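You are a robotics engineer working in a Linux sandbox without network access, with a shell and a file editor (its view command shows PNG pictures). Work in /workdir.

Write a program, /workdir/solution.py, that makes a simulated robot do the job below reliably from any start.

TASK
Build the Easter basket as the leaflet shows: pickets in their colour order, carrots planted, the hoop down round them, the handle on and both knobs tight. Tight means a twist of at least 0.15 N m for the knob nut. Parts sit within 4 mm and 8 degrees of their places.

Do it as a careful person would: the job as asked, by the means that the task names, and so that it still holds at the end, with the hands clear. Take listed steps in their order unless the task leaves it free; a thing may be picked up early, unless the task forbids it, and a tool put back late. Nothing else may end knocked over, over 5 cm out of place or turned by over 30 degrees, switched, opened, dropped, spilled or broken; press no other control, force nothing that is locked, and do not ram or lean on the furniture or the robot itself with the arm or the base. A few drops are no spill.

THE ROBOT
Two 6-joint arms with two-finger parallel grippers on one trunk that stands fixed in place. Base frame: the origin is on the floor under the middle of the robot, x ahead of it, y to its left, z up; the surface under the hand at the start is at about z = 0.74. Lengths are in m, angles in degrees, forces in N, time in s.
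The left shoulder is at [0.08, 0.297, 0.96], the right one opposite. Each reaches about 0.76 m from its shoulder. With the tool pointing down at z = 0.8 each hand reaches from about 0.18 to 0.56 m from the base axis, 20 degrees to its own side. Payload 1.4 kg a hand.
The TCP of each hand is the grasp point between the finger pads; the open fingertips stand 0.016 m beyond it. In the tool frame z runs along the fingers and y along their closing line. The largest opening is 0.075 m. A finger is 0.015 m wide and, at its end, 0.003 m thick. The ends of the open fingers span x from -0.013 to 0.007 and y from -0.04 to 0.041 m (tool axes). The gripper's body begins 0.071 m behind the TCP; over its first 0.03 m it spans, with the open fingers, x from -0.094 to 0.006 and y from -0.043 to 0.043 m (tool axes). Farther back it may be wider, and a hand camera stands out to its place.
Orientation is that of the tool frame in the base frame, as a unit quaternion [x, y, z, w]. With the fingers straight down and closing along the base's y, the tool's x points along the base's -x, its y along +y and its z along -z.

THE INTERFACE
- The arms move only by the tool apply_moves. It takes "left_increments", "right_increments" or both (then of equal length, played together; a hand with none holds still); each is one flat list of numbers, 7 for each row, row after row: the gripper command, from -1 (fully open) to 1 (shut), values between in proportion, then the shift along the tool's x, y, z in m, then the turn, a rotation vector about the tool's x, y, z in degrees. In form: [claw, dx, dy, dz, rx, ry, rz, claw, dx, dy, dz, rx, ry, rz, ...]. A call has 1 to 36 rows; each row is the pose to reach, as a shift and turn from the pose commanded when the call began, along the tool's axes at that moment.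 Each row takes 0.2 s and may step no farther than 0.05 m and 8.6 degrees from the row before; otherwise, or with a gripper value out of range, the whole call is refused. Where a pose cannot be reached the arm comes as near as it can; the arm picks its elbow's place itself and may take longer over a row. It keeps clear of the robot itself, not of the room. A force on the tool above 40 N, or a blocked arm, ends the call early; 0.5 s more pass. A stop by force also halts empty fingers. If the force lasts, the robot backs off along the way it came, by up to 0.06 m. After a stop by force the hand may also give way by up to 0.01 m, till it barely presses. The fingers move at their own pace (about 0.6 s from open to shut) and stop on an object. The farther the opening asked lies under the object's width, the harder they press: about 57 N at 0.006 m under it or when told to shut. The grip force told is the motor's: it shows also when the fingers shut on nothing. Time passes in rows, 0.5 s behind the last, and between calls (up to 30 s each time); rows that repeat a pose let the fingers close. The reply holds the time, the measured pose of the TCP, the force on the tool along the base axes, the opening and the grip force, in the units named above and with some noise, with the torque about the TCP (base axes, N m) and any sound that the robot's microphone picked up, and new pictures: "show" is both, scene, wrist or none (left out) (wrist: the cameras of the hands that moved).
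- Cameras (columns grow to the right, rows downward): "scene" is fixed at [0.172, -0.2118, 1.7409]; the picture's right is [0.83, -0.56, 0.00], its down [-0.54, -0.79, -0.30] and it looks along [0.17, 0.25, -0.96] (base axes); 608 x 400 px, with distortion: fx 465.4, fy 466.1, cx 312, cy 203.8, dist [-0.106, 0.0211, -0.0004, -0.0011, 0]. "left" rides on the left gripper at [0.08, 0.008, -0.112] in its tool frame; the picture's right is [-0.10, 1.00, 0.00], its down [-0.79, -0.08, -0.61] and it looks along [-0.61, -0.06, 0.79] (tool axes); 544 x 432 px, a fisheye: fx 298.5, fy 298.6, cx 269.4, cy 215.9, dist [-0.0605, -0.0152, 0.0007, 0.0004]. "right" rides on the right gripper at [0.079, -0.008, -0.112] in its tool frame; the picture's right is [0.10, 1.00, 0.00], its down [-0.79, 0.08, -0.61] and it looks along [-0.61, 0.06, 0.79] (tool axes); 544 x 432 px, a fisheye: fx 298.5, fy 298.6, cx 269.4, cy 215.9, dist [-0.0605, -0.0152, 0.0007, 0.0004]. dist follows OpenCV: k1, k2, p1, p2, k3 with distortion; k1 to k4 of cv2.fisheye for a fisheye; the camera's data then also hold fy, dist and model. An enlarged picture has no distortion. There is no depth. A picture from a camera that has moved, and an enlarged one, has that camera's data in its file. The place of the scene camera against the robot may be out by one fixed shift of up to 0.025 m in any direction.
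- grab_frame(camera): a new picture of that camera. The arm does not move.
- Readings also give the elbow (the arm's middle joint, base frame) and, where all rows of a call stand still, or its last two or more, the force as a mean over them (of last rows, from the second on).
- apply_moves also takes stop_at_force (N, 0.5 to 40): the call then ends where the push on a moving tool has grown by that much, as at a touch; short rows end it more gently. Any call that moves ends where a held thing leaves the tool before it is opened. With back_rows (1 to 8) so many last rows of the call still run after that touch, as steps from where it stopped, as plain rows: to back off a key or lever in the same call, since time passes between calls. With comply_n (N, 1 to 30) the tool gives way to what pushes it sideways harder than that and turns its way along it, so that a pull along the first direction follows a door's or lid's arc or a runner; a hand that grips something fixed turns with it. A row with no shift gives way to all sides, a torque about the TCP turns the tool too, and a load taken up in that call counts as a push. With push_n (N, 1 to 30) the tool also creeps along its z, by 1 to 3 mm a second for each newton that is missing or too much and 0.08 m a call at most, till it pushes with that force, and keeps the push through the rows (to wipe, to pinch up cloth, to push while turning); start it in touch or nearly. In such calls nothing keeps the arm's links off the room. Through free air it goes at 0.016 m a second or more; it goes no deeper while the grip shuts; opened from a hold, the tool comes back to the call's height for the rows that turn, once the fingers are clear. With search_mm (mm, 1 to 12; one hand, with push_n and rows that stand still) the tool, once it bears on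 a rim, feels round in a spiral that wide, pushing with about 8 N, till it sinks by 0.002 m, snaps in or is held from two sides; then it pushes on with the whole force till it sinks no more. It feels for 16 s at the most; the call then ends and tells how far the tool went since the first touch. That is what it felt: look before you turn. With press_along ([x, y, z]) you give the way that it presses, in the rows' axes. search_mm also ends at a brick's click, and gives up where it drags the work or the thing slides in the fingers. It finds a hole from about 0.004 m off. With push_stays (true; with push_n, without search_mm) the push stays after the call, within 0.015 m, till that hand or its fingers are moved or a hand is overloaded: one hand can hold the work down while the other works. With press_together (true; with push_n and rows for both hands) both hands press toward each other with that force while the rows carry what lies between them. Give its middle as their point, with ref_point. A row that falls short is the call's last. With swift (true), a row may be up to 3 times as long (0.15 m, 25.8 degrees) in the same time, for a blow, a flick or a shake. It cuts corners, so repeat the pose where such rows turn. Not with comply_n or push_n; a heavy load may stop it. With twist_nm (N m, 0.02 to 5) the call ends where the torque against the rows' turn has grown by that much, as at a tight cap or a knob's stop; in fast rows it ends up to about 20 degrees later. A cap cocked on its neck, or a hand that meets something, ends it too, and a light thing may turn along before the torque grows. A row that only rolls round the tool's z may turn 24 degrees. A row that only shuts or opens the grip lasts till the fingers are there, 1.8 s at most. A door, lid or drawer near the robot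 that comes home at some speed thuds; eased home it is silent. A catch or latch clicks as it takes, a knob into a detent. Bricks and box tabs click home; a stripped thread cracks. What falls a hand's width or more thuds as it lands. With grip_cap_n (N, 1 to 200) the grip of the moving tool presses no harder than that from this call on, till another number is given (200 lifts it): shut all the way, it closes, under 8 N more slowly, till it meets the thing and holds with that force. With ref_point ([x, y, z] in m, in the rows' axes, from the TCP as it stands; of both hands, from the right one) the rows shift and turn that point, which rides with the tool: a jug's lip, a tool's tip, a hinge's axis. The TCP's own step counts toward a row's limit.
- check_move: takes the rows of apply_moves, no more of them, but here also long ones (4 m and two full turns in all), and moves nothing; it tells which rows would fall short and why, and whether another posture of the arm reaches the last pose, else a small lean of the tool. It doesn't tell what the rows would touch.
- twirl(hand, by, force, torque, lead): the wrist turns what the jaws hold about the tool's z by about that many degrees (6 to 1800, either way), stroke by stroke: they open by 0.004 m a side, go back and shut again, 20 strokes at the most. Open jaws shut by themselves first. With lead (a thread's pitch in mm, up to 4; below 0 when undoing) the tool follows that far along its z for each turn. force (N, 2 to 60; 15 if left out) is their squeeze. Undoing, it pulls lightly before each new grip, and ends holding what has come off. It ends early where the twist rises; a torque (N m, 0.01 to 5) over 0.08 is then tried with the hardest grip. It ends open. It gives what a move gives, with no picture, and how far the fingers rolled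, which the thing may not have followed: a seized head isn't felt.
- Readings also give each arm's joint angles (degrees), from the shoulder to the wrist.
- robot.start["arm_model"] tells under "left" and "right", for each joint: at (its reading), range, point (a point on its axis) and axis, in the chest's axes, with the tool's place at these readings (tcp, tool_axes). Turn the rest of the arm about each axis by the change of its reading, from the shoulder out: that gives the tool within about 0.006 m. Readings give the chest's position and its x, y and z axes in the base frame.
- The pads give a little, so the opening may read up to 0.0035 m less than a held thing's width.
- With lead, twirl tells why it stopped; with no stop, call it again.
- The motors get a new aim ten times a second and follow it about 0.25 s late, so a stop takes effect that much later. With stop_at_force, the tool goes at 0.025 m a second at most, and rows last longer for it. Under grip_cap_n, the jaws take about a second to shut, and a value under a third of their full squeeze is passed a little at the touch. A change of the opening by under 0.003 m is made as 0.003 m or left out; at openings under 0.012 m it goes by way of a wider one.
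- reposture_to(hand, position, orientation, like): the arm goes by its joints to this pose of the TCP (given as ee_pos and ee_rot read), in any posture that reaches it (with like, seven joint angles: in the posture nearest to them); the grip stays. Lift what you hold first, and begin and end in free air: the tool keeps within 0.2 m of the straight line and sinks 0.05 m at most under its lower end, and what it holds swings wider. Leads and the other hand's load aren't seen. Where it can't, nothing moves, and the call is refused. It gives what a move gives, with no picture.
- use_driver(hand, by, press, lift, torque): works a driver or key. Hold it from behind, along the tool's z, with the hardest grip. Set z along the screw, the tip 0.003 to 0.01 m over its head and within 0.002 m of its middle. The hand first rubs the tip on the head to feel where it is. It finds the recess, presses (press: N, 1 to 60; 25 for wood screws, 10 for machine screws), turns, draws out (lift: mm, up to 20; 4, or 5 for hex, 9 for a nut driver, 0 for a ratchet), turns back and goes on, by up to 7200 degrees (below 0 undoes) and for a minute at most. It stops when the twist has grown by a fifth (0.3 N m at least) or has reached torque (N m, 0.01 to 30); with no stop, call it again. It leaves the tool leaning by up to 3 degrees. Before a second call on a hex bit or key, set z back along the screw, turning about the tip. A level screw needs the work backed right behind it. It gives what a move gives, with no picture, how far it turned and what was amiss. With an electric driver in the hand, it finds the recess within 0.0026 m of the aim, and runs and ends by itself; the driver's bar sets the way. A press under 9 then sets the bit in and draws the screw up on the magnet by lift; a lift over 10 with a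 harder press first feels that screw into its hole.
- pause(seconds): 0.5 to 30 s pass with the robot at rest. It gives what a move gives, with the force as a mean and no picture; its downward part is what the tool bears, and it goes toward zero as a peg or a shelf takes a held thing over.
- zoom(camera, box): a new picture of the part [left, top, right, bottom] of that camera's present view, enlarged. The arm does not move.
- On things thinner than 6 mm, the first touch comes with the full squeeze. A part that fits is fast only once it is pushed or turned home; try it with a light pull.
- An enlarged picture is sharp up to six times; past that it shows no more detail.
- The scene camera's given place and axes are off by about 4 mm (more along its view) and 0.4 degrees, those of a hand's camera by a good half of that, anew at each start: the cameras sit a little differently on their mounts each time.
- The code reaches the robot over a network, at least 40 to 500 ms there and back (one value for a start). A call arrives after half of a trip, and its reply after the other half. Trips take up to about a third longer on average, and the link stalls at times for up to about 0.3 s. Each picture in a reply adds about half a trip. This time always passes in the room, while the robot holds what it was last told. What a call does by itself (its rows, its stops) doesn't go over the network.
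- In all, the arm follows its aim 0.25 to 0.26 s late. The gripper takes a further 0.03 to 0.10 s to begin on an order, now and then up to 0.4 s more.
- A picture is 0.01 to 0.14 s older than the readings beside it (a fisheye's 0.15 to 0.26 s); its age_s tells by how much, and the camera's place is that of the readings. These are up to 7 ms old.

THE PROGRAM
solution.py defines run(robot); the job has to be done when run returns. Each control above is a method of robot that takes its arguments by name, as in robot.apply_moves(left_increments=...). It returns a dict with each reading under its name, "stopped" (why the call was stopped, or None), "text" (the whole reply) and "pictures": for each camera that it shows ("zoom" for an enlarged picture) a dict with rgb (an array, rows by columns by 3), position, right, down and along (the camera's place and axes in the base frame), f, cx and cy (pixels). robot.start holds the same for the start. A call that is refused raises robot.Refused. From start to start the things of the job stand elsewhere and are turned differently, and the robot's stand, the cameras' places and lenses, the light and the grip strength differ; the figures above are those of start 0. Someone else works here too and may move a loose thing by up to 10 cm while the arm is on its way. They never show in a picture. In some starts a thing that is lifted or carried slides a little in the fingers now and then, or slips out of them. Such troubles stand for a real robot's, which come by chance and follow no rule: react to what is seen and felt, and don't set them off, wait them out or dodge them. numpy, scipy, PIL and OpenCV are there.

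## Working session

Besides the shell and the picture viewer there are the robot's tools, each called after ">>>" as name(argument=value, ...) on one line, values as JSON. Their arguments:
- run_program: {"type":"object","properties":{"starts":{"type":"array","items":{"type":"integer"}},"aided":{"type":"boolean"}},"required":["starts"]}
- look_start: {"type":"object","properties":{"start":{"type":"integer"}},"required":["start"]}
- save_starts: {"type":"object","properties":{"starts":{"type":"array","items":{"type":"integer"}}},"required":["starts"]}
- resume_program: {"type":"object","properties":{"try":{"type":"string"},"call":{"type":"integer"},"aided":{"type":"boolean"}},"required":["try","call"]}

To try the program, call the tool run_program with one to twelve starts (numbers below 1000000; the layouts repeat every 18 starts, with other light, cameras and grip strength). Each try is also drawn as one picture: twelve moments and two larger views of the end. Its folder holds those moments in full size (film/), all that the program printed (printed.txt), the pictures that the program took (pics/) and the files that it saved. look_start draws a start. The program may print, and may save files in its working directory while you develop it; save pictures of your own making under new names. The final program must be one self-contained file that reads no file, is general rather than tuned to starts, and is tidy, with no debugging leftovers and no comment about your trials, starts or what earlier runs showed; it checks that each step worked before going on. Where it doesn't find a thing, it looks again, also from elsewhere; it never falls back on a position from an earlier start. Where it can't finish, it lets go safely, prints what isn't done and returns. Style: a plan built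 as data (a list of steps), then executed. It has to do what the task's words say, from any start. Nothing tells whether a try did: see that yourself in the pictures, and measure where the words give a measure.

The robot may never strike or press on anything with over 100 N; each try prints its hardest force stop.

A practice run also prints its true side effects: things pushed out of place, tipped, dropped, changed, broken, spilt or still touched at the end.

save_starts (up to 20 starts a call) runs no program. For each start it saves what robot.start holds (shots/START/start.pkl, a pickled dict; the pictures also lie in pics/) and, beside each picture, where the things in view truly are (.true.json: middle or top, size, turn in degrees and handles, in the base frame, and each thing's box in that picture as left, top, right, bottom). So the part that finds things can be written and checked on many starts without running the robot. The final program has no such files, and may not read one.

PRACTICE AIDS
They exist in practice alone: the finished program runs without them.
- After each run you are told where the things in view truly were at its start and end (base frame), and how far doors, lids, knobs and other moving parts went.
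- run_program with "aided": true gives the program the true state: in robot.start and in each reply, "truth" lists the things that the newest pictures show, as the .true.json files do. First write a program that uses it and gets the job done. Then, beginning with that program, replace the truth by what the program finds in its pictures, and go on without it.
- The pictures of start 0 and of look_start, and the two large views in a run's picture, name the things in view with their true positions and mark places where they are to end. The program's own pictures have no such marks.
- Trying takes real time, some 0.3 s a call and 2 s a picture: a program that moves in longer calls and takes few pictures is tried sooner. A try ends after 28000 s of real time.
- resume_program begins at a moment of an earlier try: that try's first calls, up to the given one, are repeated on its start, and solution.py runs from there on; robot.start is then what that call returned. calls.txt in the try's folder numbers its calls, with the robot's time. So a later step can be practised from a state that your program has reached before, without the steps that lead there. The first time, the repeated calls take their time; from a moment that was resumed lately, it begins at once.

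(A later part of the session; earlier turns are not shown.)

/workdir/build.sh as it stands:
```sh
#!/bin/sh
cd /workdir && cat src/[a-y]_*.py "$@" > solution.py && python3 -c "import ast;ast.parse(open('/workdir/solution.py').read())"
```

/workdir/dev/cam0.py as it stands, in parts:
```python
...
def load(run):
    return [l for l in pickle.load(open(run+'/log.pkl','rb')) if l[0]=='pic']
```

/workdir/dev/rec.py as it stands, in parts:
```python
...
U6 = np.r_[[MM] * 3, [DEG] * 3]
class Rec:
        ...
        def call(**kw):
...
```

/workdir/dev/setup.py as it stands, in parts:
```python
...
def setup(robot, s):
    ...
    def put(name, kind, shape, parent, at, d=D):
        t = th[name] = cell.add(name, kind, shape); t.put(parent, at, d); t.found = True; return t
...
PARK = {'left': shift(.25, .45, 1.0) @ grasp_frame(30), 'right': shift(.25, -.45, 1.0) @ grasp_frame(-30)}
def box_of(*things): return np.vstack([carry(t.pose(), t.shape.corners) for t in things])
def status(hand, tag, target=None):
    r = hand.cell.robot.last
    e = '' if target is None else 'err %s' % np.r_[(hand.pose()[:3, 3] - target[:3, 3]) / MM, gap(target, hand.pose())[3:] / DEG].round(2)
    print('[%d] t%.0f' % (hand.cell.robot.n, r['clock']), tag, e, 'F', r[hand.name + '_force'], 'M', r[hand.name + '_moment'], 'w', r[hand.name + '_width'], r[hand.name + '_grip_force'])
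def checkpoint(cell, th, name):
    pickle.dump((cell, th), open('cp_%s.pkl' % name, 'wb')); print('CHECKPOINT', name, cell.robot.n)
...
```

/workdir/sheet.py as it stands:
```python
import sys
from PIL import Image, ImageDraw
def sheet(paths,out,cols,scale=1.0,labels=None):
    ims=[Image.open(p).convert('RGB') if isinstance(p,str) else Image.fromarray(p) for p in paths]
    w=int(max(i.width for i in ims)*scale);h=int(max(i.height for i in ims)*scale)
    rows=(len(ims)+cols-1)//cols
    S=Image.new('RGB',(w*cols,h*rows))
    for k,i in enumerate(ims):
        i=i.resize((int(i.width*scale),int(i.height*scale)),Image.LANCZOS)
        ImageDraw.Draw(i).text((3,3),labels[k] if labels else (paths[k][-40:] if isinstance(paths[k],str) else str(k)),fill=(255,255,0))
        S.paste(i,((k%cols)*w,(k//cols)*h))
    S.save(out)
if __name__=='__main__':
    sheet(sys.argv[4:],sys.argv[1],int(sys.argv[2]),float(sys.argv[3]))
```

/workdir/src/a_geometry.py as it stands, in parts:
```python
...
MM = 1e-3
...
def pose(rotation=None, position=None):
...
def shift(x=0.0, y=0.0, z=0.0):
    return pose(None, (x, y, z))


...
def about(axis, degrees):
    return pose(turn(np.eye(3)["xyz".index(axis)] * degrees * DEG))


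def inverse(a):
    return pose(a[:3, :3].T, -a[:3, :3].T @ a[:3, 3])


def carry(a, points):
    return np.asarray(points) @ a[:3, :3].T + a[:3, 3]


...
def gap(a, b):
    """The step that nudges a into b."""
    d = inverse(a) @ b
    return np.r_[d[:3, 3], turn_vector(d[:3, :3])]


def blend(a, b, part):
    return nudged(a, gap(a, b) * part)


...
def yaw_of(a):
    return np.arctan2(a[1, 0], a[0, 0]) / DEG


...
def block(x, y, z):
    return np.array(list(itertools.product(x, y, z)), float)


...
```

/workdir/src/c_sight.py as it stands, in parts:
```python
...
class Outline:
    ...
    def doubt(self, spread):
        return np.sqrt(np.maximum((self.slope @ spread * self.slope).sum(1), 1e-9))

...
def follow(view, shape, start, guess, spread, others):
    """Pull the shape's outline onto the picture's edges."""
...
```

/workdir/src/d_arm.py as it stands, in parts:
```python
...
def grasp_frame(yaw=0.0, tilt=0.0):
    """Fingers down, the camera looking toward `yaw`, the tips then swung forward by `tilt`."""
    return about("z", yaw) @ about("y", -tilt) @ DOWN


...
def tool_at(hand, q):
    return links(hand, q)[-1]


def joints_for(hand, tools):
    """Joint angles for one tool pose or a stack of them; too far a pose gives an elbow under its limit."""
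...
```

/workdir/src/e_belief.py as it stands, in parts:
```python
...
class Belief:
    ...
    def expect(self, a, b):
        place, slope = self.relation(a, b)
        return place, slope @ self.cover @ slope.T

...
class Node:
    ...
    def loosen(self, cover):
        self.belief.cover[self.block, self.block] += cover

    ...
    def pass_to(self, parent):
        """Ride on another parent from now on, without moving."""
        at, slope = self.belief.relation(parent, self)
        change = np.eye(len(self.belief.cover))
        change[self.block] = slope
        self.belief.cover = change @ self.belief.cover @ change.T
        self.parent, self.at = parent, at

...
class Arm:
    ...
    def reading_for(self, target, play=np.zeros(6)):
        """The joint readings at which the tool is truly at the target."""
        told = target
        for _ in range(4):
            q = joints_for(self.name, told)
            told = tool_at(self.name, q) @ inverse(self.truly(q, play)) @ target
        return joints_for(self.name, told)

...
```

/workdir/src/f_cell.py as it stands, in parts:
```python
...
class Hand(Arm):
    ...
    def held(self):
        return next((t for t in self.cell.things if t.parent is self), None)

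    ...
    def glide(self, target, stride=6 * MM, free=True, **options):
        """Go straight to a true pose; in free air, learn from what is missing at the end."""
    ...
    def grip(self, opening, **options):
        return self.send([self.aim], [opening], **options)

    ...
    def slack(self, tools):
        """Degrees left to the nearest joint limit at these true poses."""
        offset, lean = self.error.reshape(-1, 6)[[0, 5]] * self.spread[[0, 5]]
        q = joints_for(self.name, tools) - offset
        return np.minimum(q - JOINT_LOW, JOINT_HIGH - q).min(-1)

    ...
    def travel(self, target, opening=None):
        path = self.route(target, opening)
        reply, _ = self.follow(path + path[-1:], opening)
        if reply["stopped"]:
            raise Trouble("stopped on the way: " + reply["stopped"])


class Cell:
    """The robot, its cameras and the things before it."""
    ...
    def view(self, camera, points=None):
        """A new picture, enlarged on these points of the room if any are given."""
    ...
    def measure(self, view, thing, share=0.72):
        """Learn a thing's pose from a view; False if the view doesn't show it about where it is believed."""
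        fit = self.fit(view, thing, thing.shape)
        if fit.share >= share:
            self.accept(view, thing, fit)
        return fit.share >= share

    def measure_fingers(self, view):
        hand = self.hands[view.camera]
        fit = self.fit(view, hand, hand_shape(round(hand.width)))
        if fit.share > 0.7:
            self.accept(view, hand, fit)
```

```bash
cd /workdir; cat dev/x1.py dev/dv.py; cat shots/0/pics/000_scene.true.json | head -c 3500; ls shots/0/pics
```

```text
def run(robot):
    cell, th = setup(robot, 5)
    L, R = cell.hands['left'], cell.hands['right']; base, rack = th['base'], th['rack']
    R.travel(PARK['right'])
    for tgt, t, yaw, tilt in ((base, base, -30, 15), (rack, rack, 20, 5), (base, base, 10, 20)):
        L.travel(shift(*tgt.pose()[:2, 3], .96) @ about('z', yaw) @ shift(-.02) @ grasp_frame(0, tilt))
        v = cell.view('left'); cell.measure_fingers(v)
        for o in (base, rack): cell.measure(v, o)
    for name, sx, mode in (('lilac4', 46.5, 'direct'), ('blue1', 15.5, 'tilt'), ('yellow0', -15.5, 'search'), ('pink6', -46.5, 'tilt')):
        p = th[name]
        G = shift(0, 0, 77 * MM) @ grasp_frame(180, 12) @ shift(z=-6 * MM)
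        T = p.pose() @ G
        L.travel(shift(z=.035) @ T, 20); v = cell.view('left', box_of(p, rack)); cell.measure(v, rack); cell.measure(v, p)
        T = p.pose() @ G
        L.glide(T); status(L, 'at grasp', T)
        L.grip(0); status(L, 'closed', T)
        p.pass_to(L); p.loosen(doubt((1, 1, 1), (2, 2, 2)))
        L.glide(shift(z=.025) @ L.pose(), 4 * MM, free=False); status(L, 'lifted')
        S = shift(sx * MM, 43 * MM, 18 * MM) @ about('z', 180)
        seat = lambda h, D=np.eye(4): base.pose() @ S @ shift(z=h * MM) @ D @ inverse(p.at)
        rel = lambda: (gap(base.pose() @ S, p.pose()) / U6).round(2)
        def look():
            v = cell.view('left', carry(base.pose() @ S, block((-.04, .04), (-.03, .03), (0, .06)))); cell.measure(v, base); cell.measure(v, p)
            print('   seen', rel(), (np.sqrt(np.diag(cell.belief.expect(base, p)[1])) / U6).round(2))
        L.travel(seat(15)); v = cell.view('left', box_of(p, base)); cell.measure(v, base); cell.measure(v, p)
        print('in hand', (gap(inverse(G), p.at) / U6).round(2), (np.sqrt(np.diag(cell.belief.expect(base, p)[1])) / U6).round(2))
        if mode == 'direct':
            for dy in (1.6, -1.2, 0):
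                D = shift(0, dy * MM)
                L.glide(seat(8, D)); look()
                for h in (1, -6):
                    L.glide(seat(h, D), 2 * MM, free=False); status(L, 'down %d %s' % (h, rel()))
                base.loosen(doubt((1, 1, 0), (0, 0, .5))); p.loosen(doubt(.5, 1)); look()
                if rel()[2] < -3: break
        elif mode == 'tilt':
            # low corner: +x (toward the robot, the free side), +y
            C = shift(12.5 * MM, 2.5 * MM, 0)
            lean = lambda k: about('x', -9 * k) @ about('y', 4 * k)
            D = lambda dx, dy, k: shift(dx * MM, dy * MM) @ C @ lean(k) @ inverse(C)
            L.glide(seat(6, D(-2.5, -2.3, 1))); look()
            for h, dx, dy, k in ((-5, -2.5, -2.3, 1), (-6, 2, 2, 1), (-8, 1, 1, 0.5), (-10, 0, 0, 0)):
                L.glide(seat(h, D(dx, dy, k)), 2 * MM, free=False); status(L, 'step %s %s' % ((h, dx, dy, k), rel()))
            base.loosen(doubt((1, 1, 0), (0, 0, .5))); p.loosen(doubt(.5, 1)); look()
        else:
            L.glide(seat(2, shift(1 * MM, 1.2 * MM))); look()
            down = L.pose()[:3, :3].T @ (0, 0, -1)
            r = cell.call('apply_moves', left_increments=[1, 0, 0, 0, 0, 0, 0] * 6, push_n=8, search_mm=4, press_along=[float(x) for x in down])
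            status(L, 'searched %s' % rel()); L.aim = tool_at('left', L.q + L.lead.mean(0))
            base.loosen(doubt((1, 1, 0), (0, 0, .5))); p.loosen(doubt(.5, 1)); look()
        for h in (-12, -18):
            L.glide(seat(h), 2 * MM, free=False); status(L, 'down %d %s' % (h, rel()))
        base.loosen(doubt((1, 1, 0), (0, 0, .5))); p.loosen(doubt(.5, 1)); look()
        print(truth_of(cell, 'picket', p.pose()[:3, 3]), truth_of(cell, 'base', 0))
        L.glide(shift(z=.0005) @ L.pose(), free=False)
        L.grip(20); p.pass_to(base); p.loosen(doubt(.5, 2))
        L.glide(shift(z=.04) @ L.pose())
        v = cell.view('left', box_of(p, base)); cell.measure(v, base); cell.measure(v, p)
        print('after', rel(), truth_of(cell, 'picket', p.pose()[:3, 3]), truth_of(cell, 'base', 0))
    checkpoint(cell, th, 'row')
    print('real', time.time() - cell.robot.t0, cell.robot.busy)
import glob,pickle,json,sys,time
for f in sorted(glob.glob('/workdir/src/[a-y]_*.py')): exec(compile(open(f).read(),f,'exec'),globals())
from PIL import Image
from sheet import sheet
np.set_printoptions(precision=4,suppress=True,linewidth=170)
def xload(run): return [l for l in pickle.load(open(run+'/log.pkl','rb')) if l[0]=='pic']
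def rd(r,h): return pose(Rotation.from_quat(r[h+'_ee_rot']).as_matrix(),r[h+'_ee_pos'])
def cam_spread(place,dp,da):
    """covariance of object nudges from a camera error dp (m), da (deg) about a point 0.13 ahead"""
    J=np.array([gap(place,shift(0,0,.13)@nudged(np.eye(4),e*1e-5)@shift(0,0,-.13)@place)/1e-5 for e in np.eye(6)]).T
    return J@np.diag([dp]*3+[da*DEG]*3)**2@J.T
def draw(view,items,k=2,gain=1.25):
    im=cv2.resize(np.clip(view.rgb*gain,0,255).astype(np.uint8),None,fx=k,fy=k,interpolation=cv2.INTER_CUBIC)
    for sh,place,oth,col in items:
        o=Outline(view,sh,place,oth,5000)
        for p in o.pixel: cv2.circle(im,tuple((((p+.5)*k-.5)*16).round().astype(int).tolist()),10,col,-1,cv2.LINE_AA,4)
    return im
def recs(run):
    out=[];f=open(f'/workdir/runs/{run}/rec.pkl','rb')
    while True:
        try: out.append(pickle.load(f))
        except EOFError: return out
def jac(h,q):
    L=links(h,q);ax=[2,1,1,1,0,2];p=L[-1][:3,3]
    return np.array([np.r_[np.cross(L[j][:3,ax[j]],p-L[j][:3,3]),L[j][:3,ax[j]]] for j in range(6)]).T
def history(run,h):
    R=recs(run);aim=told_pose(R[0][2],h);out=[]
    for n,(m,kw,r) in enumerate(R):
        path=[]
        if m=='apply_moves' and h+'_increments' in kw:
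            rows=np.array(kw[h+'_increments']).reshape(-1,7)
            path=[joints_for(h,nudged(aim,np.r_[w[1:4],w[4:]*DEG])) for w in rows]
            aim=nudged(aim,np.r_[rows[-1,1:4],rows[-1,4:]*DEG])
        if h+'_ee_pos' in r and h+'_force' in r:
            q=joints_for(h,told_pose(r,h));tau=jac(h,q).T@np.r_[r[h+'_force'],r[h+'_moment']]
            out.append(dict(n=n,q=q,c=joints_for(h,aim),tau=tau,path=path,t=r['clock'],r=r,m=m,kw=kw))
    return out
{"time_s": 0.0, "things": [{"name": "basket base", "centre": [0.502, -0.021, 0.816], "size": [0.184, 0.108, 0.152], "yaw": 167.0, "tilt": 0, "foot_top_z": [0.74, 0.892], "box": [358, 164, 439, 233]}, {"name": "pink picket", "centre": [0.472, 0.298, 0.791], "size": [0.025, 0.005, 0.091], "yaw": -92.0, "tilt": 0, "foot_top_z": [0.746, 0.837], "box": [297, 83, 305, 106]}, {"name": "yellow picket", "centre": [0.426, 0.248, 0.791], "size": [0.025, 0.005, 0.091], "yaw": -92.0, "tilt": 0, "foot_top_z": [0.746, 0.837], "box": [293, 109, 301, 131]}, {"name": "blue picket", "centre": [0.384, 0.301, 0.791], "size": [0.025, 0.005, 0.091], "yaw": -92.0, "tilt": 0, "foot_top_z": [0.746, 0.837], "box": [266, 108, 274, 123]}, {"name": "lilac picket", "centre": [0.516, 0.297, 0.791], "size": [0.025, 0.005, 0.091], "yaw": -92.0, "tilt": 0, "foot_top_z": [0.746, 0.837], "box": [314, 74, 322, 98]}, {"name": "lilac picket", "centre": [0.47, 0.246, 0.791], "size": [0.025, 0.005, 0.091], "yaw": -92.0, "tilt": 0, "foot_top_z": [0.746, 0.837], "box": [309, 100, 317, 122]}, {"name": "blue picket", "centre": [0.428, 0.3, 0.791], "size": [0.025, 0.005, 0.091], "yaw": -92.0, "tilt": 0, "foot_top_z": [0.746, 0.837], "box": [282, 97, 289, 115]}, {"name": "yellow picket", "centre": [0.382, 0.249, 0.791], "size": [0.025, 0.005, 0.091], "yaw":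 -92.0, "tilt": 0, "foot_top_z": [0.746, 0.837], "box": [276, 118, 285, 140]}, {"name": "pink picket", "centre": [0.514, 0.245, 0.791], "size": [0.025, 0.005, 0.091], "yaw": -92.0, "tilt": 0, "foot_top_z": [0.746, 0.837], "box": [325, 91, 334, 114]}, {"name": "felt carrot", "centre": [0.264, 0.226, 0.798], "size": [0.023, 0.023, 0.103], "yaw": -96.0, "tilt": 0, "foot_top_z": [0.746, 0.849], "box": [234, 150, 246, 172]}, {"name": "felt carrot", "centre": [0.258, 0.171, 0.798], "size": [0.023, 0.023, 0.103], "yaw": -96.0, "tilt": 0, "foot_top_z": [0.746, 0.849], "box": [246, 172, 257, 192]}, {"name": "felt carrot", "centre": [0.253, 0.115, 0.798], "size": [0.023, 0.023, 0.103], "yaw": -96.0, "tilt": 0, "foot_top_z": [0.746, 0.849], "box": [257, 194, 268, 213]}, {"name": "basket hoop", "centre": [0.487, -0.214, 0.747], "size": [0.184, 0.103, 0.014], "yaw": -142.0, "tilt": 0, "foot_top_z": [0.74, 0.754], "box": [404, 229, 469, 324]}, {"name": "basket handle", "centre": [0.332, -0.064, 0.757], "size": [0.184, 0.018, 0.034], "yaw": 73.0, "tilt": 0, "foot_top_z": [0.74, 0.774], "box": [339, 257, 357, 301]}, {"name": "knob nut", "centre": [0.299, -0.285, 0.752], "size": [0.027, 0.027, 0.023], "yaw": -61.0, "tilt": 0, "foot_top_z": [0.74, 0.763], "box": [380, 347, 394, 360]}, {"name": "knob nut", "centre": [0.382, 0.107, 0.752], "size": [0.027, 0.027, 0.023], "yaw": 103.0, "tilt": 0, "foot_top_z": [0.74, 0.763]}]}000_left.json
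000_left.png
000_left.true.json
000_right.json
000_right.png
000_right.true.json
000_scene.json
000_scene.png
000_scene.true.json
```

View /workdir/start0/pics/000_scene.png

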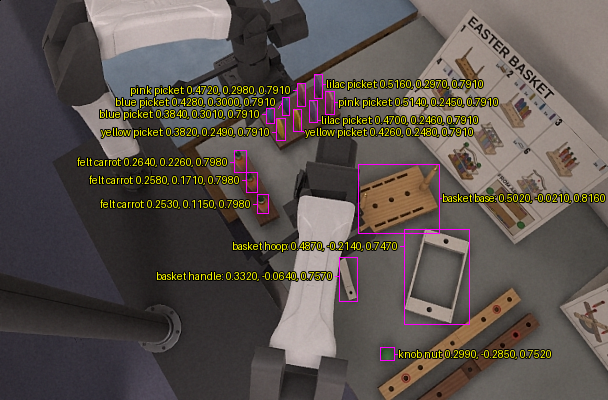

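```bash
cd /workdir; python3 - <<'E'
import re
s=open('dev/setup.py').read()
i=s.index('def checkpoint')
s=s[:i]+'''class _P(pickle.Pickler):
    def persistent_id(s, o):
        if isinstance(o, Rec): return 'Rec!'
        if isinstance(o, type) and globals().get(o.__name__) is o and o.__module__ == Cell.__module__: return o.__name__
class _U(pickle.Unpickler):
    def persistent_load(s, n): return None if n == 'Rec!' else globals()[n]
def checkpoint(cell, th, name):
    with open('cp_%s.pkl' % name, 'wb') as f: _P(f).dump((cell, th, cell.robot.n))
    print('CHECKPOINT', name, cell.robot.n)
def restore(robot, path):
    cell, th, n = _U(open(path, 'rb')).load(); cell.robot = Rec(robot); cell.robot.n = n; return cell, th
def start_no(): return int(os.getcwd().split('start')[-1])
'''
open('dev/setup.py','w').write(s)
E
cat > dev/x3.py <<'E'

def survey(cell, th):
    L, R = cell.hands['left'], cell.hands['right']; base, rack = th['base'], th['rack']
    R.travel(PARK['right'])
    for tgt, yaw, tilt in ((base, -30, 15), (rack, 20, 5), (base, 10, 20)):
        L.travel(shift(*tgt.pose()[:2, 3], .96) @ about('z', yaw) @ shift(-.02) @ grasp_frame(0, tilt))
        v = cell.view('left'); cell.measure_fingers(v)
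        for o in (base, rack): cell.measure(v, o)
def along(hand, poses, **o):
    play = hand.play.copy(); path = []; q = hand.q
    for p in poses:
        n = hand.reading_for(p, play); play = np.clip(play + (n - q) / .15, -1, 1); q = hand.reading_for(p, play); path.append(q)
    return hand.follow(path, **o)[0]
def pecks(robot):
    cell, th = setup(robot, 5); survey(cell, th)
    L = cell.hands['left']; base, rack = th['base'], th['rack']
    p = th['lilac4']
    G = shift(0, 0, 77 * MM) @ grasp_frame(180, 12) @ shift(z=-6 * MM)
    L.travel(shift(z=.035) @ p.pose() @ G, 20); v = cell.view('left', box_of(p, rack)); cell.measure(v, rack); cell.measure(v, p)
    L.glide(p.pose() @ G); L.grip(0)
    p.pass_to(L); p.loosen(doubt((1, 1, 1), (2, 2, 2)))
    L.glide(shift(z=.025) @ L.pose(), 4 * MM, free=False)
    S = shift(15.5 * MM, 43 * MM, 18 * MM) @ about('z', 180)
    seat = lambda h, D=np.eye(4): base.pose() @ S @ shift(z=h * MM) @ D @ inverse(p.at)
    rel = lambda D=np.eye(4): (gap(base.pose() @ S, p.pose() @ inverse(D)) / U6).round(2)
    def look():
        v = cell.view('left', carry(base.pose() @ S, block((-.04, .04), (-.03, .03), (0, .06)))); cell.measure(v, base); cell.measure(v, p)
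    L.travel(seat(15)); v = cell.view('left', box_of(p, base)); cell.measure(v, base); cell.measure(v, p)
    checkpoint(cell, th, 'over')
    C = shift(12.5 * MM)
    rng = np.random.default_rng(0)
    for trial in range(9):
        for mode in 'ABCD':
            D = shift(-2.5 * MM) @ C @ about('y', 8) @ inverse(C) if mode in 'BD' else np.eye(4)
            L.glide(seat(9, D), 3 * MM, free=False); base.loosen(doubt((.5, .5, 0), (0, 0, .3))); p.loosen(doubt(.2, .3)); look()
            L.glide(seat(2, D), 2 * MM); a = rel(D)
            if mode in 'AB': along(L, [seat(h, D) for h in (1, 0, -1, -2, -3, -4)])
            else:
                zs = np.linspace(1, -4, 17); k = np.arange(17)
                ys = 1.0 * np.sin(k * np.pi / 4); xs = 0.8 * np.sin(k * np.pi / 2.67) * (mode == 'C')
                along(L, [seat(h, shift(x * MM, y * MM) @ D) for h, x, y in zip(zs, xs, ys)])
            b = rel(D); F = cell.robot.last['left_force']
            along(L, [seat(h, blend(D, np.eye(4), k)) for h, k in ((-4.5, .2), (-5, .4), (-5.5, .6), (-6, .8), (-7, 1), (-8, 1))]) if b[2] < -2.2 else None
            c = rel(); print('TRIAL', mode, 'IN ' if c[2] < -5.5 else 'out', a[[0, 1, 2, 5]], b[:3], F, c[:3], cell.robot.last['left_force'])
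            L.glide(shift(z=(3 - c[2]) * MM) @ L.pose(), 2 * MM, free=False)
    print('lead', L.lead)
    r = robot.check_move(left_increments=[1, 0, 0, 0, 0, 0, 0]); print(r.keys(), r['text'])
    for k in range(3):
        a = tool_at('left', L.q + (1, -2, 1, 1, 1, 1) if k != 1 else L.q)
        r = cell.call('reposture_to', hand='left', position=[float(x) for x in a[:3, 3]], orientation=[float(x) for x in Rotation.from_matrix(a[:3, :3]).as_quat()])
        print(r['text'][:200]); print('after reposture', L.q - joints_for('left', a)); L.aim = a
        T = shift(.004, .004, .01) @ L.pose(); L.glide(T, free=False); status(L, 'next', T)
def others(robot):
    cell, th = setup(robot, 5); survey(cell, th)
    L, R = cell.hands['left'], cell.hands['right']; base = th['base']
    for n, t in th.items(): print(n, t.pose()[:3, 3], round(yaw_of(t.pose())))
    def look(H, *things, zoom=None):
        v = cell.view(H.name, zoom)
        if zoom is None and not H.held(): cell.measure_fingers(v)
        return [cell.measure(v, t) for t in things]
    def best(H, t, goal, grasps):
        c = [(min(H.slack(t.pose() @ G), H.slack(goal @ Y @ G), 12) - cost, G, Y) for G, cost in grasps for Y in (np.eye(4), about('z', 180))]
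        s, G, Y = max(c, key=lambda c: c[0]); print('slack', s); return G, Y
    def take(H, t, G, opening):
        H.travel(shift(z=.06) @ t.pose() @ G, opening); look(H, t)
        H.glide(shift(z=.035) @ t.pose() @ G); look(H, t, zoom=box_of(t))
        H.glide(t.pose() @ G); H.grip(0); status(H, 'closed', t.pose() @ G)
        t.pass_to(H); t.loosen(doubt(1, 2)); H.glide(shift(z=.025) @ H.pose(), 4 * MM, free=False); status(H, 'lifted')
    c = th['carrot0']; goal = base.pose() @ shift(0, 0, 6 * MM)
    y0, y1 = yaw_of(c.pose()), yaw_of(goal)
    G = shift(z=64 * MM) @ grasp_frame(-90 - y0, 5)
    look(L, th['crack']); take(L, c, G, 40)
    G = c.at; seat = lambda h: base.pose() @ shift(z=(18 + h) * MM) @ about('z', y0 + 90 - y1) @ inverse(c.at)
    L.travel(seat(15)); look(L, base, c); L.glide(seat(5)); look(L, base, c, zoom=box_of(c))
    for h in (-4, -10, -14, -18):
        L.glide(seat(h), 2 * MM, free=False); status(L, 'down %d %s' % (h, (gap(base.pose(), c.pose()) / U6).round(1)))
    L.grip(40); c.pass_to(base); c.loosen(doubt(1, 3)); L.glide(shift(z=.05) @ L.pose(), free=False); look(L, base, c)
    L.travel(PARK['left']); checkpoint(cell, th, 'carrot')
    hoop = th['hoop']
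    for yaw, tilt in ((0, 10), (40, 15)):
        R.travel(shift(*hoop.pose()[:2, 3], .93) @ about('z', yaw) @ shift(-.02) @ grasp_frame(0, tilt)); look(R, hoop, base)
    G, Y = best(R, hoop, base.pose() @ shift(z=.16), [(shift(0, s * 49.25 * MM, 13 * MM) @ grasp_frame(y, t) @ shift(z=-6 * MM), t / 10) for s in (-1, 1) for y in (0, 180) for t in (0, 10, 20, 30)])
    take(R, hoop, G, 20)
    seat = lambda h: base.pose() @ shift(z=h * MM) @ Y @ inverse(hoop.at)
    rel = lambda t: (gap(base.pose() @ Y, t.pose()) / U6).round(2)
    R.travel(seat(170)); look(R, base, hoop); R.glide(seat(158)); look(R, base, hoop); print(rel(hoop), (np.sqrt(np.diag(cell.belief.expect(base, hoop)[1])) / U6).round(2))
    checkpoint(cell, th, 'hoopover')
    for h in (145, 137, 128, 120, 108, 100):
        R.glide(seat(h), 2 * MM, free=False); status(R, 'down %d %s' % (h, rel(hoop)))
        if h in (137, 128): base.loosen(doubt((1, 1, 0), (0, 0, .5))); hoop.loosen(doubt(.5, 2)); look(R, base, hoop); print(rel(hoop))
    R.grip(20); hoop.put(base, shift(z=62.5 * MM) @ Y, doubt((.5, .5, 10), 2)); R.glide(shift(z=.05) @ R.pose(), free=False); look(R, base, hoop); print(rel(hoop))
    checkpoint(cell, th, 'hoop')
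    print('real', time.time() - cell.robot.t0, cell.robot.busy)
def run(robot):
    (pecks if start_no() == 5 else others)(robot)
E
./build.sh dev/rec.py dev/setup.py dev/x3.py
```

```text
(no output)
```

>>> run_program(starts=[5,23])

```text
start 5: the program ran to its end; ended at 351 s after 217 calls; force stops 0; side effects: basket picket is still touched; picture: runs/011_start5/film.png
truly, at the start (base frame, m): basket base middle [0.408, 0.045, 0.816], turned 169.0 degrees; pink picket middle [0.416, 0.228, 0.791], turned -91.0 degrees; yellow picket middle [0.371, 0.177, 0.791], turned -91.0 degrees; blue picket middle [0.328, 0.23, 0.791], turned -91.0 degrees; lilac picket middle [0.46, 0.228, 0.791], turned -91.0 degrees; lilac picket middle [0.415, 0.176, 0.791], turned -91.0 degrees; blue picket middle [0.372, 0.229, 0.791], turned -91.0 degrees; yellow picket middle [0.327, 0.178, 0.791], turned -91.0 degrees; pink picket middle [0.459, 0.176, 0.791], turned -91.0 degrees; felt carrot middle [0.256, 0.259, 0.798], turned -92.0 degrees; felt carrot middle [0.254, 0.203, 0.798], turned -92.0 degrees; felt carrot middle [0.253, 0.147, 0.798], turned -92.0 degrees; basket hoop middle [0.458, -0.19, 0.747], turned 99.0 degrees; basket handle middle [0.216, -0.117, 0.757], turned 104.0 degrees; knob nut middle [0.272, 0.023, 0.752], turned -2.0 degrees; knob nut middle [0.349, -0.157, 0.752], turned -155.0 degrees
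truly, at the end (base frame, m): basket base middle [0.409, 0.045, 0.816], turned 169.0 degrees; pink picket middle [0.416, 0.228, 0.791], turned -91.0 degrees; yellow picket middle [0.371, 0.177, 0.791], turned -91.0 degrees; blue picket middle [0.328, 0.23, 0.791], turned -91.0 degrees; lilac picket middle [0.46, 0.228, 0.791], turned -91.0 degrees; lilac picket middle [0.44, 0.104, 0.836], turned -9.0 degrees; blue picket middle [0.372, 0.229, 0.791], turned -91.0 degrees; yellow picket middle [0.327, 0.178, 0.791], turned -91.0 degrees; pink picket middle [0.459, 0.176, 0.791], turned -91.0 degrees; felt carrot middle [0.256, 0.259, 0.798], turned -92.0 degrees; felt carrot middle [0.254, 0.203, 0.798], turned -92.0 degrees; felt carrot middle [0.253, 0.147, 0.798], turned -92.0 degrees; basket hoop middle [0.458, -0.19, 0.747], turned 99.0 degrees; basket handle middle [0.216, -0.117, 0.757], turned 104.0 degrees; knob nut middle [0.272, 0.023, 0.752], turned -2.0 degrees; knob nut middle [0.349, -0.157, 0.752], turned -155.0 degrees
.   0.  -0.   0.1]
TRIAL D out [ 5.33 -1.17  2.76 -0.04] [ 4.28 -0.43  2.07] [-5.4, 3.6, 4.5] [ 1.88 -0.41  3.78] [-5.4, 3.6, 4.5]
   [191] see l base share 0.96 n 198 moved [ 0.   0.2 -0.2  0.   0.1 -0.1]
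   [191] see l lilac4 share 0.99 n 107 moved [ 0.  -0.1 -0.  -0.   0.1 -0.1]
TRIAL A out [-1.22  1.12  3.42 -0.06] [-1.17  0.8   3.01] [0.7, -0.2, 6.6] [-1.17  0.8   3.01] [0.7, -0.2, 6.6]
   [196] see l base share 0.97 n 196 moved [ 0.1  0.1 -0.   0.   0.  -0. ]
   [196] see l lilac4 share 0.98 n 108 moved [ 0.1  0.1  0.   0.  -0.   0. ]
TRIAL B out [ 6.94 -0.79  2.62 -0.16] [ 6.44 -0.56  2.48] [-2.6, 1.0, 7.1] [ 4.03 -0.53  4.18] [-2.6, 1.0, 7.1]
   [201] see l base share 0.97 n 191 moved [-0.2 -0.  -0.1 -0.   0.1 -0.1]
   [201] see l lilac4 share 0.99 n 107 moved [ 0.1  0.   0.1  0.  -0.2  0.1]
TRIAL C out [-1.49 -0.15  3.37  0.07] [-1.61  0.25  3.07] [4.5, -1.4, 2.9] [-1.61  0.25  3.07] [4.5, -1.4, 2.9]
   [206] see l base share 0.97 n 203 moved [-0.6  0.3 -0.7  0.1  0.1  0. ]
   [206] see l lilac4 share 0.99 n 107 moved [ 0.1 -0.1  0.1 -0.1 -0.3 -0.2]
TRIAL D IN  [ 1.34  0.68  0.6  -0.12] [ 1.14  0.14 -6.43] [-3.4, 1.7, 0.5] [  0.41  -0.23 -10.91] [-3.5, 0.4, 3.4]
lead [[-0.216 -0.673 -0.516 -0.779 -0.726 -0.475]
 [ 0.173  1.322  0.569  0.331  0.384  0.252]]
dict_keys(['stopped', 'text', 'every row is in reach', 'pictures']) every row is in reach
clock: 346.2
left_ee_pos: [0.4335, 0.0929, 0.8432]
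left_ee_rot: [0.085, 0.992, -0.009, 0.088]
left_force: [3.3, -2.4, -0.5]
left_moment: [-0.03, 0.0, -0.01]
left_width: 0.0041
left_grip_force: 56.9
le
after reposture [-0.361  0.678  0.007 -0.918 -0.644 -0.3  ]
[212] t347 next err [-1.28 -1.82 -1.99  0.23  0.4   0.19] F [0.0, -0.3, -1.9] M [0.01, -0.08, 0.02] w 0.0041 57.0
clock: 348.1
left_ee_pos: [0.4359, 0.0942, 0.8507]
left_ee_rot: [0.088, 0.992, -0.012, 0.084]
left_force: [-0.1, 0.3, -0.3]
left_moment: [-0.01, 0.03, 0.01]
left_width: 0.0041
left_grip_force: 56.7
le
after reposture [-0.064  0.009  0.08  -0.086  0.01   0.063]
[214] t349 next err [-0.75 -1.46 -1.56  0.19  0.26  0.38] F [-1.2, 0.8, -1.5] M [-0.01, -0.04, 0.04] w 0.0041 57.5
clock: 350.0
left_ee_pos: [0.4385, 0.1053, 0.8635]
left_ee_rot: [0.078, 0.994, -0.009, 0.081]
left_force: [3.6, -3.1, 0.2]
left_moment: [-0.04, 0.0, -0.01]
left_width: 0.0041
left_grip_force: 56.5
lef
after reposture [-0.182  0.854 -0.206 -0.473 -0.588 -0.338]
[216] t351 next err [-1.08 -1.5  -1.    0.19  0.11  0.19] F [-0.7, 0.4, -2.5] M [0.03, 0.0, 0.03] w 0.0041 56.9

start 23: the program ran to its end; ended at 88 s after 53 calls; force stops 0; side effects: none; picture: runs/011_start23/film.png
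truly, at the start (base frame, m): basket base middle [0.408, 0.045, 0.816], turned 169.0 degrees; pink picket middle [0.416, 0.228, 0.791], turned -91.0 degrees; yellow picket middle [0.371, 0.177, 0.791], turned -91.0 degrees; blue picket middle [0.328, 0.23, 0.791], turned -91.0 degrees; lilac picket middle [0.46, 0.228, 0.791], turned -91.0 degrees; lilac picket middle [0.415, 0.176, 0.791], turned -91.0 degrees; blue picket middle [0.372, 0.229, 0.791], turned -91.0 degrees; yellow picket middle [0.327, 0.178, 0.791], turned -91.0 degrees; pink picket middle [0.459, 0.176, 0.791], turned -91.0 degrees; felt carrot middle [0.256, 0.259, 0.798], turned -92.0 degrees; felt carrot middle [0.254, 0.203, 0.798], turned -92.0 degrees; felt carrot middle [0.253, 0.147, 0.798], turned -92.0 degrees; basket hoop middle [0.458, -0.19, 0.747], turned 99.0 degrees; basket handle middle [0.216, -0.117, 0.757], turned 104.0 degrees; knob nut middle [0.272, 0.023, 0.752], turned -2.0 degrees; knob nut middle [0.349, -0.157, 0.752], turned -155.0 degrees
truly, at the end (base frame, m): basket base middle [0.41, 0.045, 0.816], turned 168.0 degrees; pink picket middle [0.416, 0.228, 0.791], turned -91.0 degrees; yellow picket middle [0.371, 0.177, 0.791], turned -91.0 degrees; blue picket middle [0.328, 0.23, 0.791], turned -91.0 degrees; lilac picket middle [0.46, 0.228, 0.791], turned -91.0 degrees; lilac picket middle [0.415, 0.176, 0.791], turned -91.0 degrees; blue picket middle [0.372, 0.229, 0.791], turned -91.0 degrees; yellow picket middle [0.327, 0.178, 0.791], turned -91.0 degrees; pink picket middle [0.459, 0.176, 0.791], turned -91.0 degrees; felt carrot middle [0.379, 0.065, 0.77], turned 35.0 degrees; felt carrot middle [0.252, 0.203, 0.798], turned -90.0 degrees;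 felt carrot middle [0.252, 0.147, 0.798], turned -90.0 degrees; basket hoop middle [0.511, -0.149, 0.747], turned 90.0 degrees; basket handle middle [0.216, -0.117, 0.757], turned 104.0 degrees; knob nut middle [0.272, 0.023, 0.752], turned -2.0 degrees; knob nut middle [0.349, -0.157, 0.752], turned -155.0 degrees
1.8]
   [29] see r base share 0.85 n 416 moved [-0.2 -5.3 -5.6 -1.3  2.  -2.7]
   [31] see r right share 0.31 n 100 moved [-3.5 -0.9 -7.9 -0.1 -0.5 -0.1]
   [31] see r hoop share 0.79 n 371 moved [ 1.2  3.  -0.8 -0.3 -0.2  0.8]
   [31] see r base share 0.77 n 435 moved [ 1.5  1.   1.   0.3 -0.1 -0.1]
slack 11.0
   [33] see r right share 0.73 n 96 moved [ 1.9  0.1 -1.5  0.2 -0.  -0.1]
   [33] see r hoop share 0.80 n 326 moved [-1.  -0.1  0.6 -0.3 -0.4 -0.2]
   [35] see r hoop share 0.03 n 327 moved [ 2.1 -3.7 -2.9 -0.3 -0.3 -0.1]
[37] t68 closed err [ 0.37  1.53 -0.16 -0.09  0.17 -0.06] F [-0.1, 0.6, 1.7] M [-0.05, 0.01, 0.0] w 0.0 43.5
[38] t70 lifted  F [-2.8, -0.4, -1.1] M [0.03, -0.02, -0.02] w 0.0 44.0
   [40] see r base share 0.94 n 254 moved [-0.9 -0.2  5.4  0.3 -0.1  0.2]
   [40] see r hoop share 0.06 n 255 moved [ 3.9 -0.5 -2.3 -0.4  1.9 -1.7]
   [42] see r base share 0.94 n 253 moved [ 0.2  0.   0.  -0.1  0.1  0. ]
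   [42] see r hoop share 0.04 n 259 moved [ 1.7  2.1 -2.7 -1.1  4.9  0.6]
[  0.55   0.33 153.14  -0.39   0.08  -0.2 ] [1.36 1.46 1.45 2.02 2.02 2.01]
CHECKPOINT hoopover 42
[43] t77 down 145 [ -0.88  -0.01 142.74  -0.28   0.27   0.29]  F [2.9, 2.9, 0.6] M [-0.07, 0.05, -0.01] w 0.0 44.1
[44] t79 down 137 [  0.87  -0.72 135.02  -0.06   0.     0.03]  F [1.1, 1.9, 0.5] M [-0.01, 0.02, 0.01] w 0.0 44.1
   [45] see r base share 0.95 n 253 moved [ 0.6 -0.1 -0.2 -0.1  0.1  0.1]
   [45] see r hoop share 0.09 n 243 moved [-2.9 -7.9  1.7  5.3 -1.   1.9]
[  0.26  -0.59 135.57  -0.02  -0.15  -0.09]
[46] t80 down 128 [ -0.04  -0.45 126.7    0.1   -0.14   0.23]  F [1.0, 0.5, 0.9] M [-0.05, 0.0, 0.01] w 0.0 43.9
   [47] see r base share 0.95 n 258 moved [-0.  -0.5 -0.1 -0.   0.  -0. ]
   [47] see r hoop share 0.03 n 210 moved [ 2.2 -0.3  1.8  5.7 -9.9 -3.2]
[  0.02  -0.15 126.81   0.06  -0.16   0.24]
[48] t82 down 120 [ -0.35   0.35 114.89  -0.06   0.22   0.09]  F [-4.9, -3.8, -1.1] M [-0.02, -0.07, -0.01] w 0.0 43.8
[49] t83 down 108 [  0.03  -0.12 107.72   0.01  -0.05   0.06]  F [4.3, 2.0, 1.5] M [-0.02, 0.06, -0.01] w 0.0 43.9
[50] t85 down 100 [ 0.08 -0.26 98.63  0.08 -0.08 -0.15]  F [1.5, 1.2, 1.7] M [-0.08, 0.02, -0.01] w 0.0 43.9
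   [53] see r right share 0.50 n 91 moved [ 0.2 -0.   0.1  0.1  0.1  0.2]
   [53] see r base share 0.94 n 312 moved [-0.5  0.1  0.6  0.2  0.2  0. ]
   [53] see r hoop share 0.13 n 271 moved [  0.6  -2.4 -10.9  -2.8  -5.6  -9. ]
[ 0.  -0.  62.5  0.   0.   0. ]
CHECKPOINT hoop 53
real 78.83414649963379 74.11995029449463
```

```bash
cd /workdir; grep -v ' see ' runs/011_start5/printed.txt | head -50; head -50 runs/011_start23/printed.txt; ls runs/011_start23/ov
```

```text
CHECKPOINT over 14
TRIAL A IN  [ 0.03 -0.96  1.59  0.13] [ 0.13  0.5  -4.12] [-0.2, 1.4, 1.4] [-0.49  0.07 -6.46] [1.1, 0.0, 1.2]
TRIAL B out [-0.18  0.63  2.36 -0.08] [-0.53 -1.01 -1.58] [0.2, -0.9, 3.4] [-2.91 -1.01  0.17] [0.2, -0.9, 3.4]
TRIAL C IN  [1.23 0.19 2.4  0.03] [ 0.07  1.74 -2.66] [2.9, -1.4, -0.1] [ 0.   -0.52 -8.06] [-0.8, -0.2, 0.7]
TRIAL D out [-1.36  0.39  1.89 -0.04] [ 0.17  0.08 -0.52] [1.2, 0.0, 1.9] [-2.21  0.09  1.22] [1.2, 0.0, 1.9]
TRIAL A IN  [-1.09 -0.59  3.16  0.13] [ 0.69 -0.68 -3.81] [0.4, 0.4, 1.0] [ 0.89  0.28 -7.3 ] [-0.4, 0.1, 1.6]
TRIAL B out [ 1.64 -1.74  1.42  0.13] [-0.37 -0.06 -0.76] [0.1, 0.4, 4.5] [-2.75 -0.06  0.98] [0.1, 0.4, 4.5]
TRIAL C IN  [-1.13 -0.37  3.5   0.26] [ 0.46  1.67 -4.16] [0.7, -0.7, -0.2] [ 0.8   0.77 -9.21] [-1.8, 1.3, 0.7]
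TRIAL D out [ 0.   -0.48  0.15 -0.02] [-0.98 -0.2  -0.96] [-2.6, 2.2, 3.4] [-3.36 -0.19  0.78] [-2.6, 2.2, 3.4]
TRIAL A IN  [ 0.58 -1.2   1.92  0.06] [ 0.54  0.21 -3.67] [0.7, -1.3, 1.3] [ 0.55 -0.29 -8.56] [-0.2, -0.4, 0.9]
TRIAL B IN  [-1.01  0.16  3.18 -0.32] [ 1.46  0.2  -4.49] [-0.1, 0.3, 1.1] [ 0.92 -0.26 -8.91] [-0.8, -0.3, 1.1]
TRIAL C out [-1.28 -0.43  3.48 -0.18] [-2.54  1.14  1.3 ] [3.3, -1.4, 3.2] [-2.54  1.14  1.3 ] [3.3, -1.4, 3.2]
TRIAL D IN  [ 1.73  0.35 -0.18  0.01] [ 1.21  0.27 -6.77] [-4.3, 1.9, -0.5] [ 0.03  0.28 -8.23] [-1.6, 1.4, 1.6]
TRIAL A IN  [-0.29  0.97  1.8  -0.01] [ 0.03 -0.45 -2.44] [0.8, -0.6, 1.2] [ 0.64  0.07 -7.51] [0.2, 0.3, 0.8]
TRIAL B IN  [ 1.48  0.05  1.75 -0.1 ] [ 0.93 -0.49 -3.83] [0.4, 0.0, 1.2] [ 0.35  0.03 -9.45] [-1.5, 0.6, -0.4]
TRIAL C out [-0.98  0.76  2.56 -0.05] [ 0.32  1.57 -2.16] [4.5, -1.5, -0.4] [ 0.32  1.57 -2.16] [4.5, -1.5, -0.4]
TRIAL D IN  [-0.49 -0.07  3.09 -0.09] [ 1.86  1.14 -6.21] [-3.6, 2.1, -0.7] [-0.14  0.51 -9.37] [1.5, -0.9, 1.3]
TRIAL A IN  [0.27 0.24 2.54 0.01] [ 1.03 -0.5  -4.12] [-0.2, -0.1, 2.2] [ 0.42 -0.36 -8.44] [0.7, 0.1, 0.5]
TRIAL B out [-0.34 -0.65  1.33  0.07] [-0.59 -0.47 -0.85] [0.1, 0.5, 5.6] [-2.96 -0.47  0.9 ] [0.1, 0.5, 5.6]
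TRIAL C IN  [ 0.62 -0.35  2.11  0.06] [ 0.78  2.09 -2.99] [1.8, -1.7, -0.3] [ 0.12 -0.49 -7.22] [0.0, -0.9, 1.3]
TRIAL D out [-0.2  -0.16  0.47  0.07] [-0.2   0.66  0.38] [-1.1, 0.3, 3.7] [-2.58  0.65  2.13] [-1.1, 0.3, 3.7]
TRIAL A IN  [-0.59 -1.09  2.52  0.19] [ 0.85  0.05 -3.74] [0.1, 0.4, 0.7] [  1.03  -0.06 -10.22] [1.0, 1.1, 1.7]
TRIAL B out [ 0.39 -0.69  0.14  0.04] [ 0.39 -0.64 -0.18] [-0.4, 0.7, 4.0] [-1.98 -0.64  1.56] [-0.4, 0.7, 4.0]
TRIAL C out [-4.37  1.38  5.14  0.16] [-2.    2.79  3.21] [2.7, -0.7, 1.9] [-2.    2.79  3.21] [2.7, -0.7, 1.9]
TRIAL D out [ 5.78 -1.2   2.32 -0.01] [ 4.88 -0.59  1.67] [-1.7, 2.0, 5.7] [ 2.48 -0.58  3.38] [-1.7, 2.0, 5.7]
TRIAL A out [ 3.8  -0.    2.16  0.04] [ 3.8  -0.57  1.92] [0.7, -0.8, 5.4] [ 3.8  -0.57  1.92] [0.7, -0.8, 5.4]
TRIAL B out [-0.87 -0.1   1.21 -0.12] [-0.95  0.41 -0.5 ] [-0.5, 0.0, 5.0] [-3.32  0.41  1.26] [-0.5, 0.0, 5.0]
TRIAL C IN  [ 2.58  0.9   2.78 -0.  ] [ 1.23  1.95 -4.81] [-0.2, 0.5, -1.3] [  0.55   0.09 -11.04] [-2.7, 1.4, 2.8]
TRIAL D out [-2.76  1.22  3.01 -0.16] [-3.25  1.16  1.72] [-5.1, 3.5, 3.6] [-5.61  1.15  3.49] [-5.1, 3.5, 3.6]
TRIAL A IN  [ 0.29 -0.83 -1.62 -0.01] [ 0.93  0.01 -4.27] [1.3, -0.1, 1.4] [ 0.88  0.12 -6.38] [0.6, -0.7, 1.2]
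TRIAL B out [ 0.08  1.47  3.51 -0.15] [-0.42  0.1   0.29] [0.0, -1.2, 6.2] [-2.79  0.1   2.04] [0.0, -1.2, 6.2]
TRIAL C out [-3.1   0.21  3.83  0.15] [-2.57  0.98  3.43] [2.5, -0.6, 3.3] [-2.57  0.98  3.43] [2.5, -0.6, 3.3]
TRIAL D out [ 5.33 -1.17  2.76 -0.04] [ 4.28 -0.43  2.07] [-5.4, 3.6, 4.5] [ 1.88 -0.41  3.78] [-5.4, 3.6, 4.5]
TRIAL A out [-1.22  1.12  3.42 -0.06] [-1.17  0.8   3.01] [0.7, -0.2, 6.6] [-1.17  0.8   3.01] [0.7, -0.2, 6.6]
TRIAL B out [ 6.94 -0.79  2.62 -0.16] [ 6.44 -0.56  2.48] [-2.6, 1.0, 7.1] [ 4.03 -0.53  4.18] [-2.6, 1.0, 7.1]
TRIAL C out [-1.49 -0.15  3.37  0.07] [-1.61  0.25  3.07] [4.5, -1.4, 2.9] [-1.61  0.25  3.07] [4.5, -1.4, 2.9]
TRIAL D IN  [ 1.34  0.68  0.6  -0.12] [ 1.14  0.14 -6.43] [-3.4, 1.7, 0.5] [  0.41  -0.23 -10.91] [-3.5, 0.4, 3.4]
lead [[-0.216 -0.673 -0.516 -0.779 -0.726 -0.475]
 [ 0.173  1.322  0.569  0.331  0.384  0.252]]
dict_keys(['stopped', 'text', 'every row is in reach', 'pictures']) every row is in reach
clock: 346.2
left_ee_pos: [0.4335, 0.0929, 0.8432]
left_ee_rot: [0.085, 0.992, -0.009, 0.088]
left_force: [3.3, -2.4, -0.5]
left_moment: [-0.03, 0.0, -0.01]
left_width: 0.0041
left_grip_force: 56.9
le
after reposture [-0.361  0.678  0.007 -0.918 -0.644 -0.3  ]
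[212] t347 next err [-1.28 -1.82 -1.99  0.23  0.4   0.19] F [0.0, -0.3, -1.9] M [0.01, -0.08, 0.02] w 0.0041 57.0
   [3] see l left share 0.86 n 99 moved [ 2.2  1.1 -2.3 -0.1  0.   0.2]
   [3] see l base share 0.98 n 481 moved [-3.4  2.6 -0.3 -0.2  1.3 -0.5]
   [3] see l rack share 0.95 n 47 moved [ 2.1  1.9  0.1  0.  -0.  -0.7]
   [5] see l left share 0.86 n 99 moved [ 0.   0.   0.   0.  -0.1  0. ]
   [5] see l base share 0.95 n 536 moved [-1.4 -1.8 -5.8 -0.2  0.3  0.3]
   [5] see l rack share 0.97 n 146 moved [-0.7  1.5  2.8  0.3  0.2 -0.1]
   [7] see l left share 0.69 n 99 moved [ 0.   0.  -0.1  0.  -0.1  0.1]
   [7] see l base share 0.95 n 460 moved [-1.6  2.7  0.7  0.4  0.2 -0.4]
   [7] see l rack share 0.87 n 116 moved [ 0.  -0.5 -1.4 -0.1 -0.   0.2]
base [0.409 0.045 0.74 ] -11
hoop [ 0.458 -0.19   0.74 ] -81
handle [ 0.216 -0.117  0.74 ] -76
nut0 [0.272 0.023 0.74 ] 0
nut1 [ 0.349 -0.157  0.74 ] 0
rack [0.395 0.204 0.74 ] -1
yellow0 [0.328 0.18  0.746] 89
blue1 [0.329 0.232 0.746] 89
yellow2 [0.372 0.179 0.746] 89
blue3 [0.373 0.231 0.746] 89
lilac4 [0.416 0.177 0.746] 89
pink5 [0.417 0.229 0.746] 89
pink6 [0.46  0.176 0.746] 89
lilac7 [0.461 0.228 0.746] 89
crack [0.254 0.203 0.74 ] -92
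carrot0 [0.256 0.259 0.746] -92
carrot1 [0.254 0.203 0.746] -92
carrot2 [0.252 0.147 0.746] -92
   [8] see l left share 0.56 n 99 moved [ 0.   0.1 -0.1  0.  -0.1  0.1]
   [8] see l crack share 0.00 n 0 moved [0. 0. 0. 0. 0. 0.]
   [10] see l left share 0.81 n 98 moved [-0.1 -0.   0.   0.  -0.1 -0. ]
   [10] see l carrot0 share 0.64 n 92 moved [ 1.1  5.2 10.3  0.5 -3.1 -0.4]
   [12] see l carrot0 share 0.32 n 80 moved [ 2.5  4.8  6.6 -0.2  0.4 -0.1]
[14] t21 closed err [ 0.93 -0.27 -1.2   0.28 -0.18  0.44] F [0.0, -0.5, 1.3] M [-0.02, 0.0, 0.02] w 0.0103 57.0
[15] t23 lifted  F [-1.0, 0.9, -1.6] M [0.01, -0.05, 0.0] w 0.0103 56.9
   [17] see l base share 0.97 n 365 moved [-2.8  0.2 -1.3  0.3  0.7 -0.1]
   [17] see l carrot0 share 0.66 n 21 moved [19.7  2.6  0.1 -2.3  1.8  0.4]
   [19] see l base share 0.96 n 173 moved [-0.1 -0.  -0.4  0.1  0.2  0.2]
   [19] see l carrot0 share 0.36 n 21 moved [23.9  4.2  1.8 -0.8  0.3  1.1]
[20] t34 down -4 [ 7.9 -2.1 30.3 -0.6 -1.9  9.2]  F [-1.8, 1.5, 7.4] M [-0.2, -0.47, 0.07] w 0.0103 57.0
[21] t37 down -10 [15.  -5.3 28.4 -1.4 -3.2  9.5]  F [-2.8, 0.6, 7.3] M [-0.13, -0.59, 0.06] w 0.0103 57.1
[22] t40 down -14 [19.9 -6.8 26.6 -1.8 -4.2  9.1]  F [-1.2, 1.1, 9.2] M [-0.2, -0.68, 0.17] w 0.0103 57.1
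[23] t44 down -18 [20.9 -7.2 26.3 -1.9 -4.3  9.6]  F [-2.1, 2.6, 9.8] M [-0.22, -0.81, 0.11] w 0.0103 56.9
   [26] see l left share 0.54 n 98 moved [ 0.3  0.1 -0.2  0.2 -0.   0.2]
   [26] see l base share 0.94 n 403 moved [ 0.4  0.4  0.6 -0.1  0.2 -0.8]
   [26] see l carrot0 share 0.51 n 73 moved [ -7.3   4.3  -3.2  -8.3 -12.6   1.4]
CHECKPOINT carrot 27
   [29] see r right share 0.43 n 99 moved [ 2.4 -0.4 -0.5  0.1 -0.   0.1]
   [29] see r hoop share 0.72 n 393 moved [  6.5 -10.7  -2.9  -3.2  -0.9  -1.8]
   [29] see r base share 0.85 n 416 moved [-0.2 -5.3 -5.6 -1.3  2.  -2.7]
   [31] see r right share 0.31 n 100 moved [-3.5 -0.9 -7.9 -0.1 -0.5 -0.1]
003.jpg
005.jpg
007.jpg
008.jpg
010.jpg
012.jpg
017.jpg
019.jpg
026.jpg
029.jpg
031.jpg
033.jpg
035.jpg
040.jpg
042.jpg
045.jpg
047.jpg
053.jpg
```

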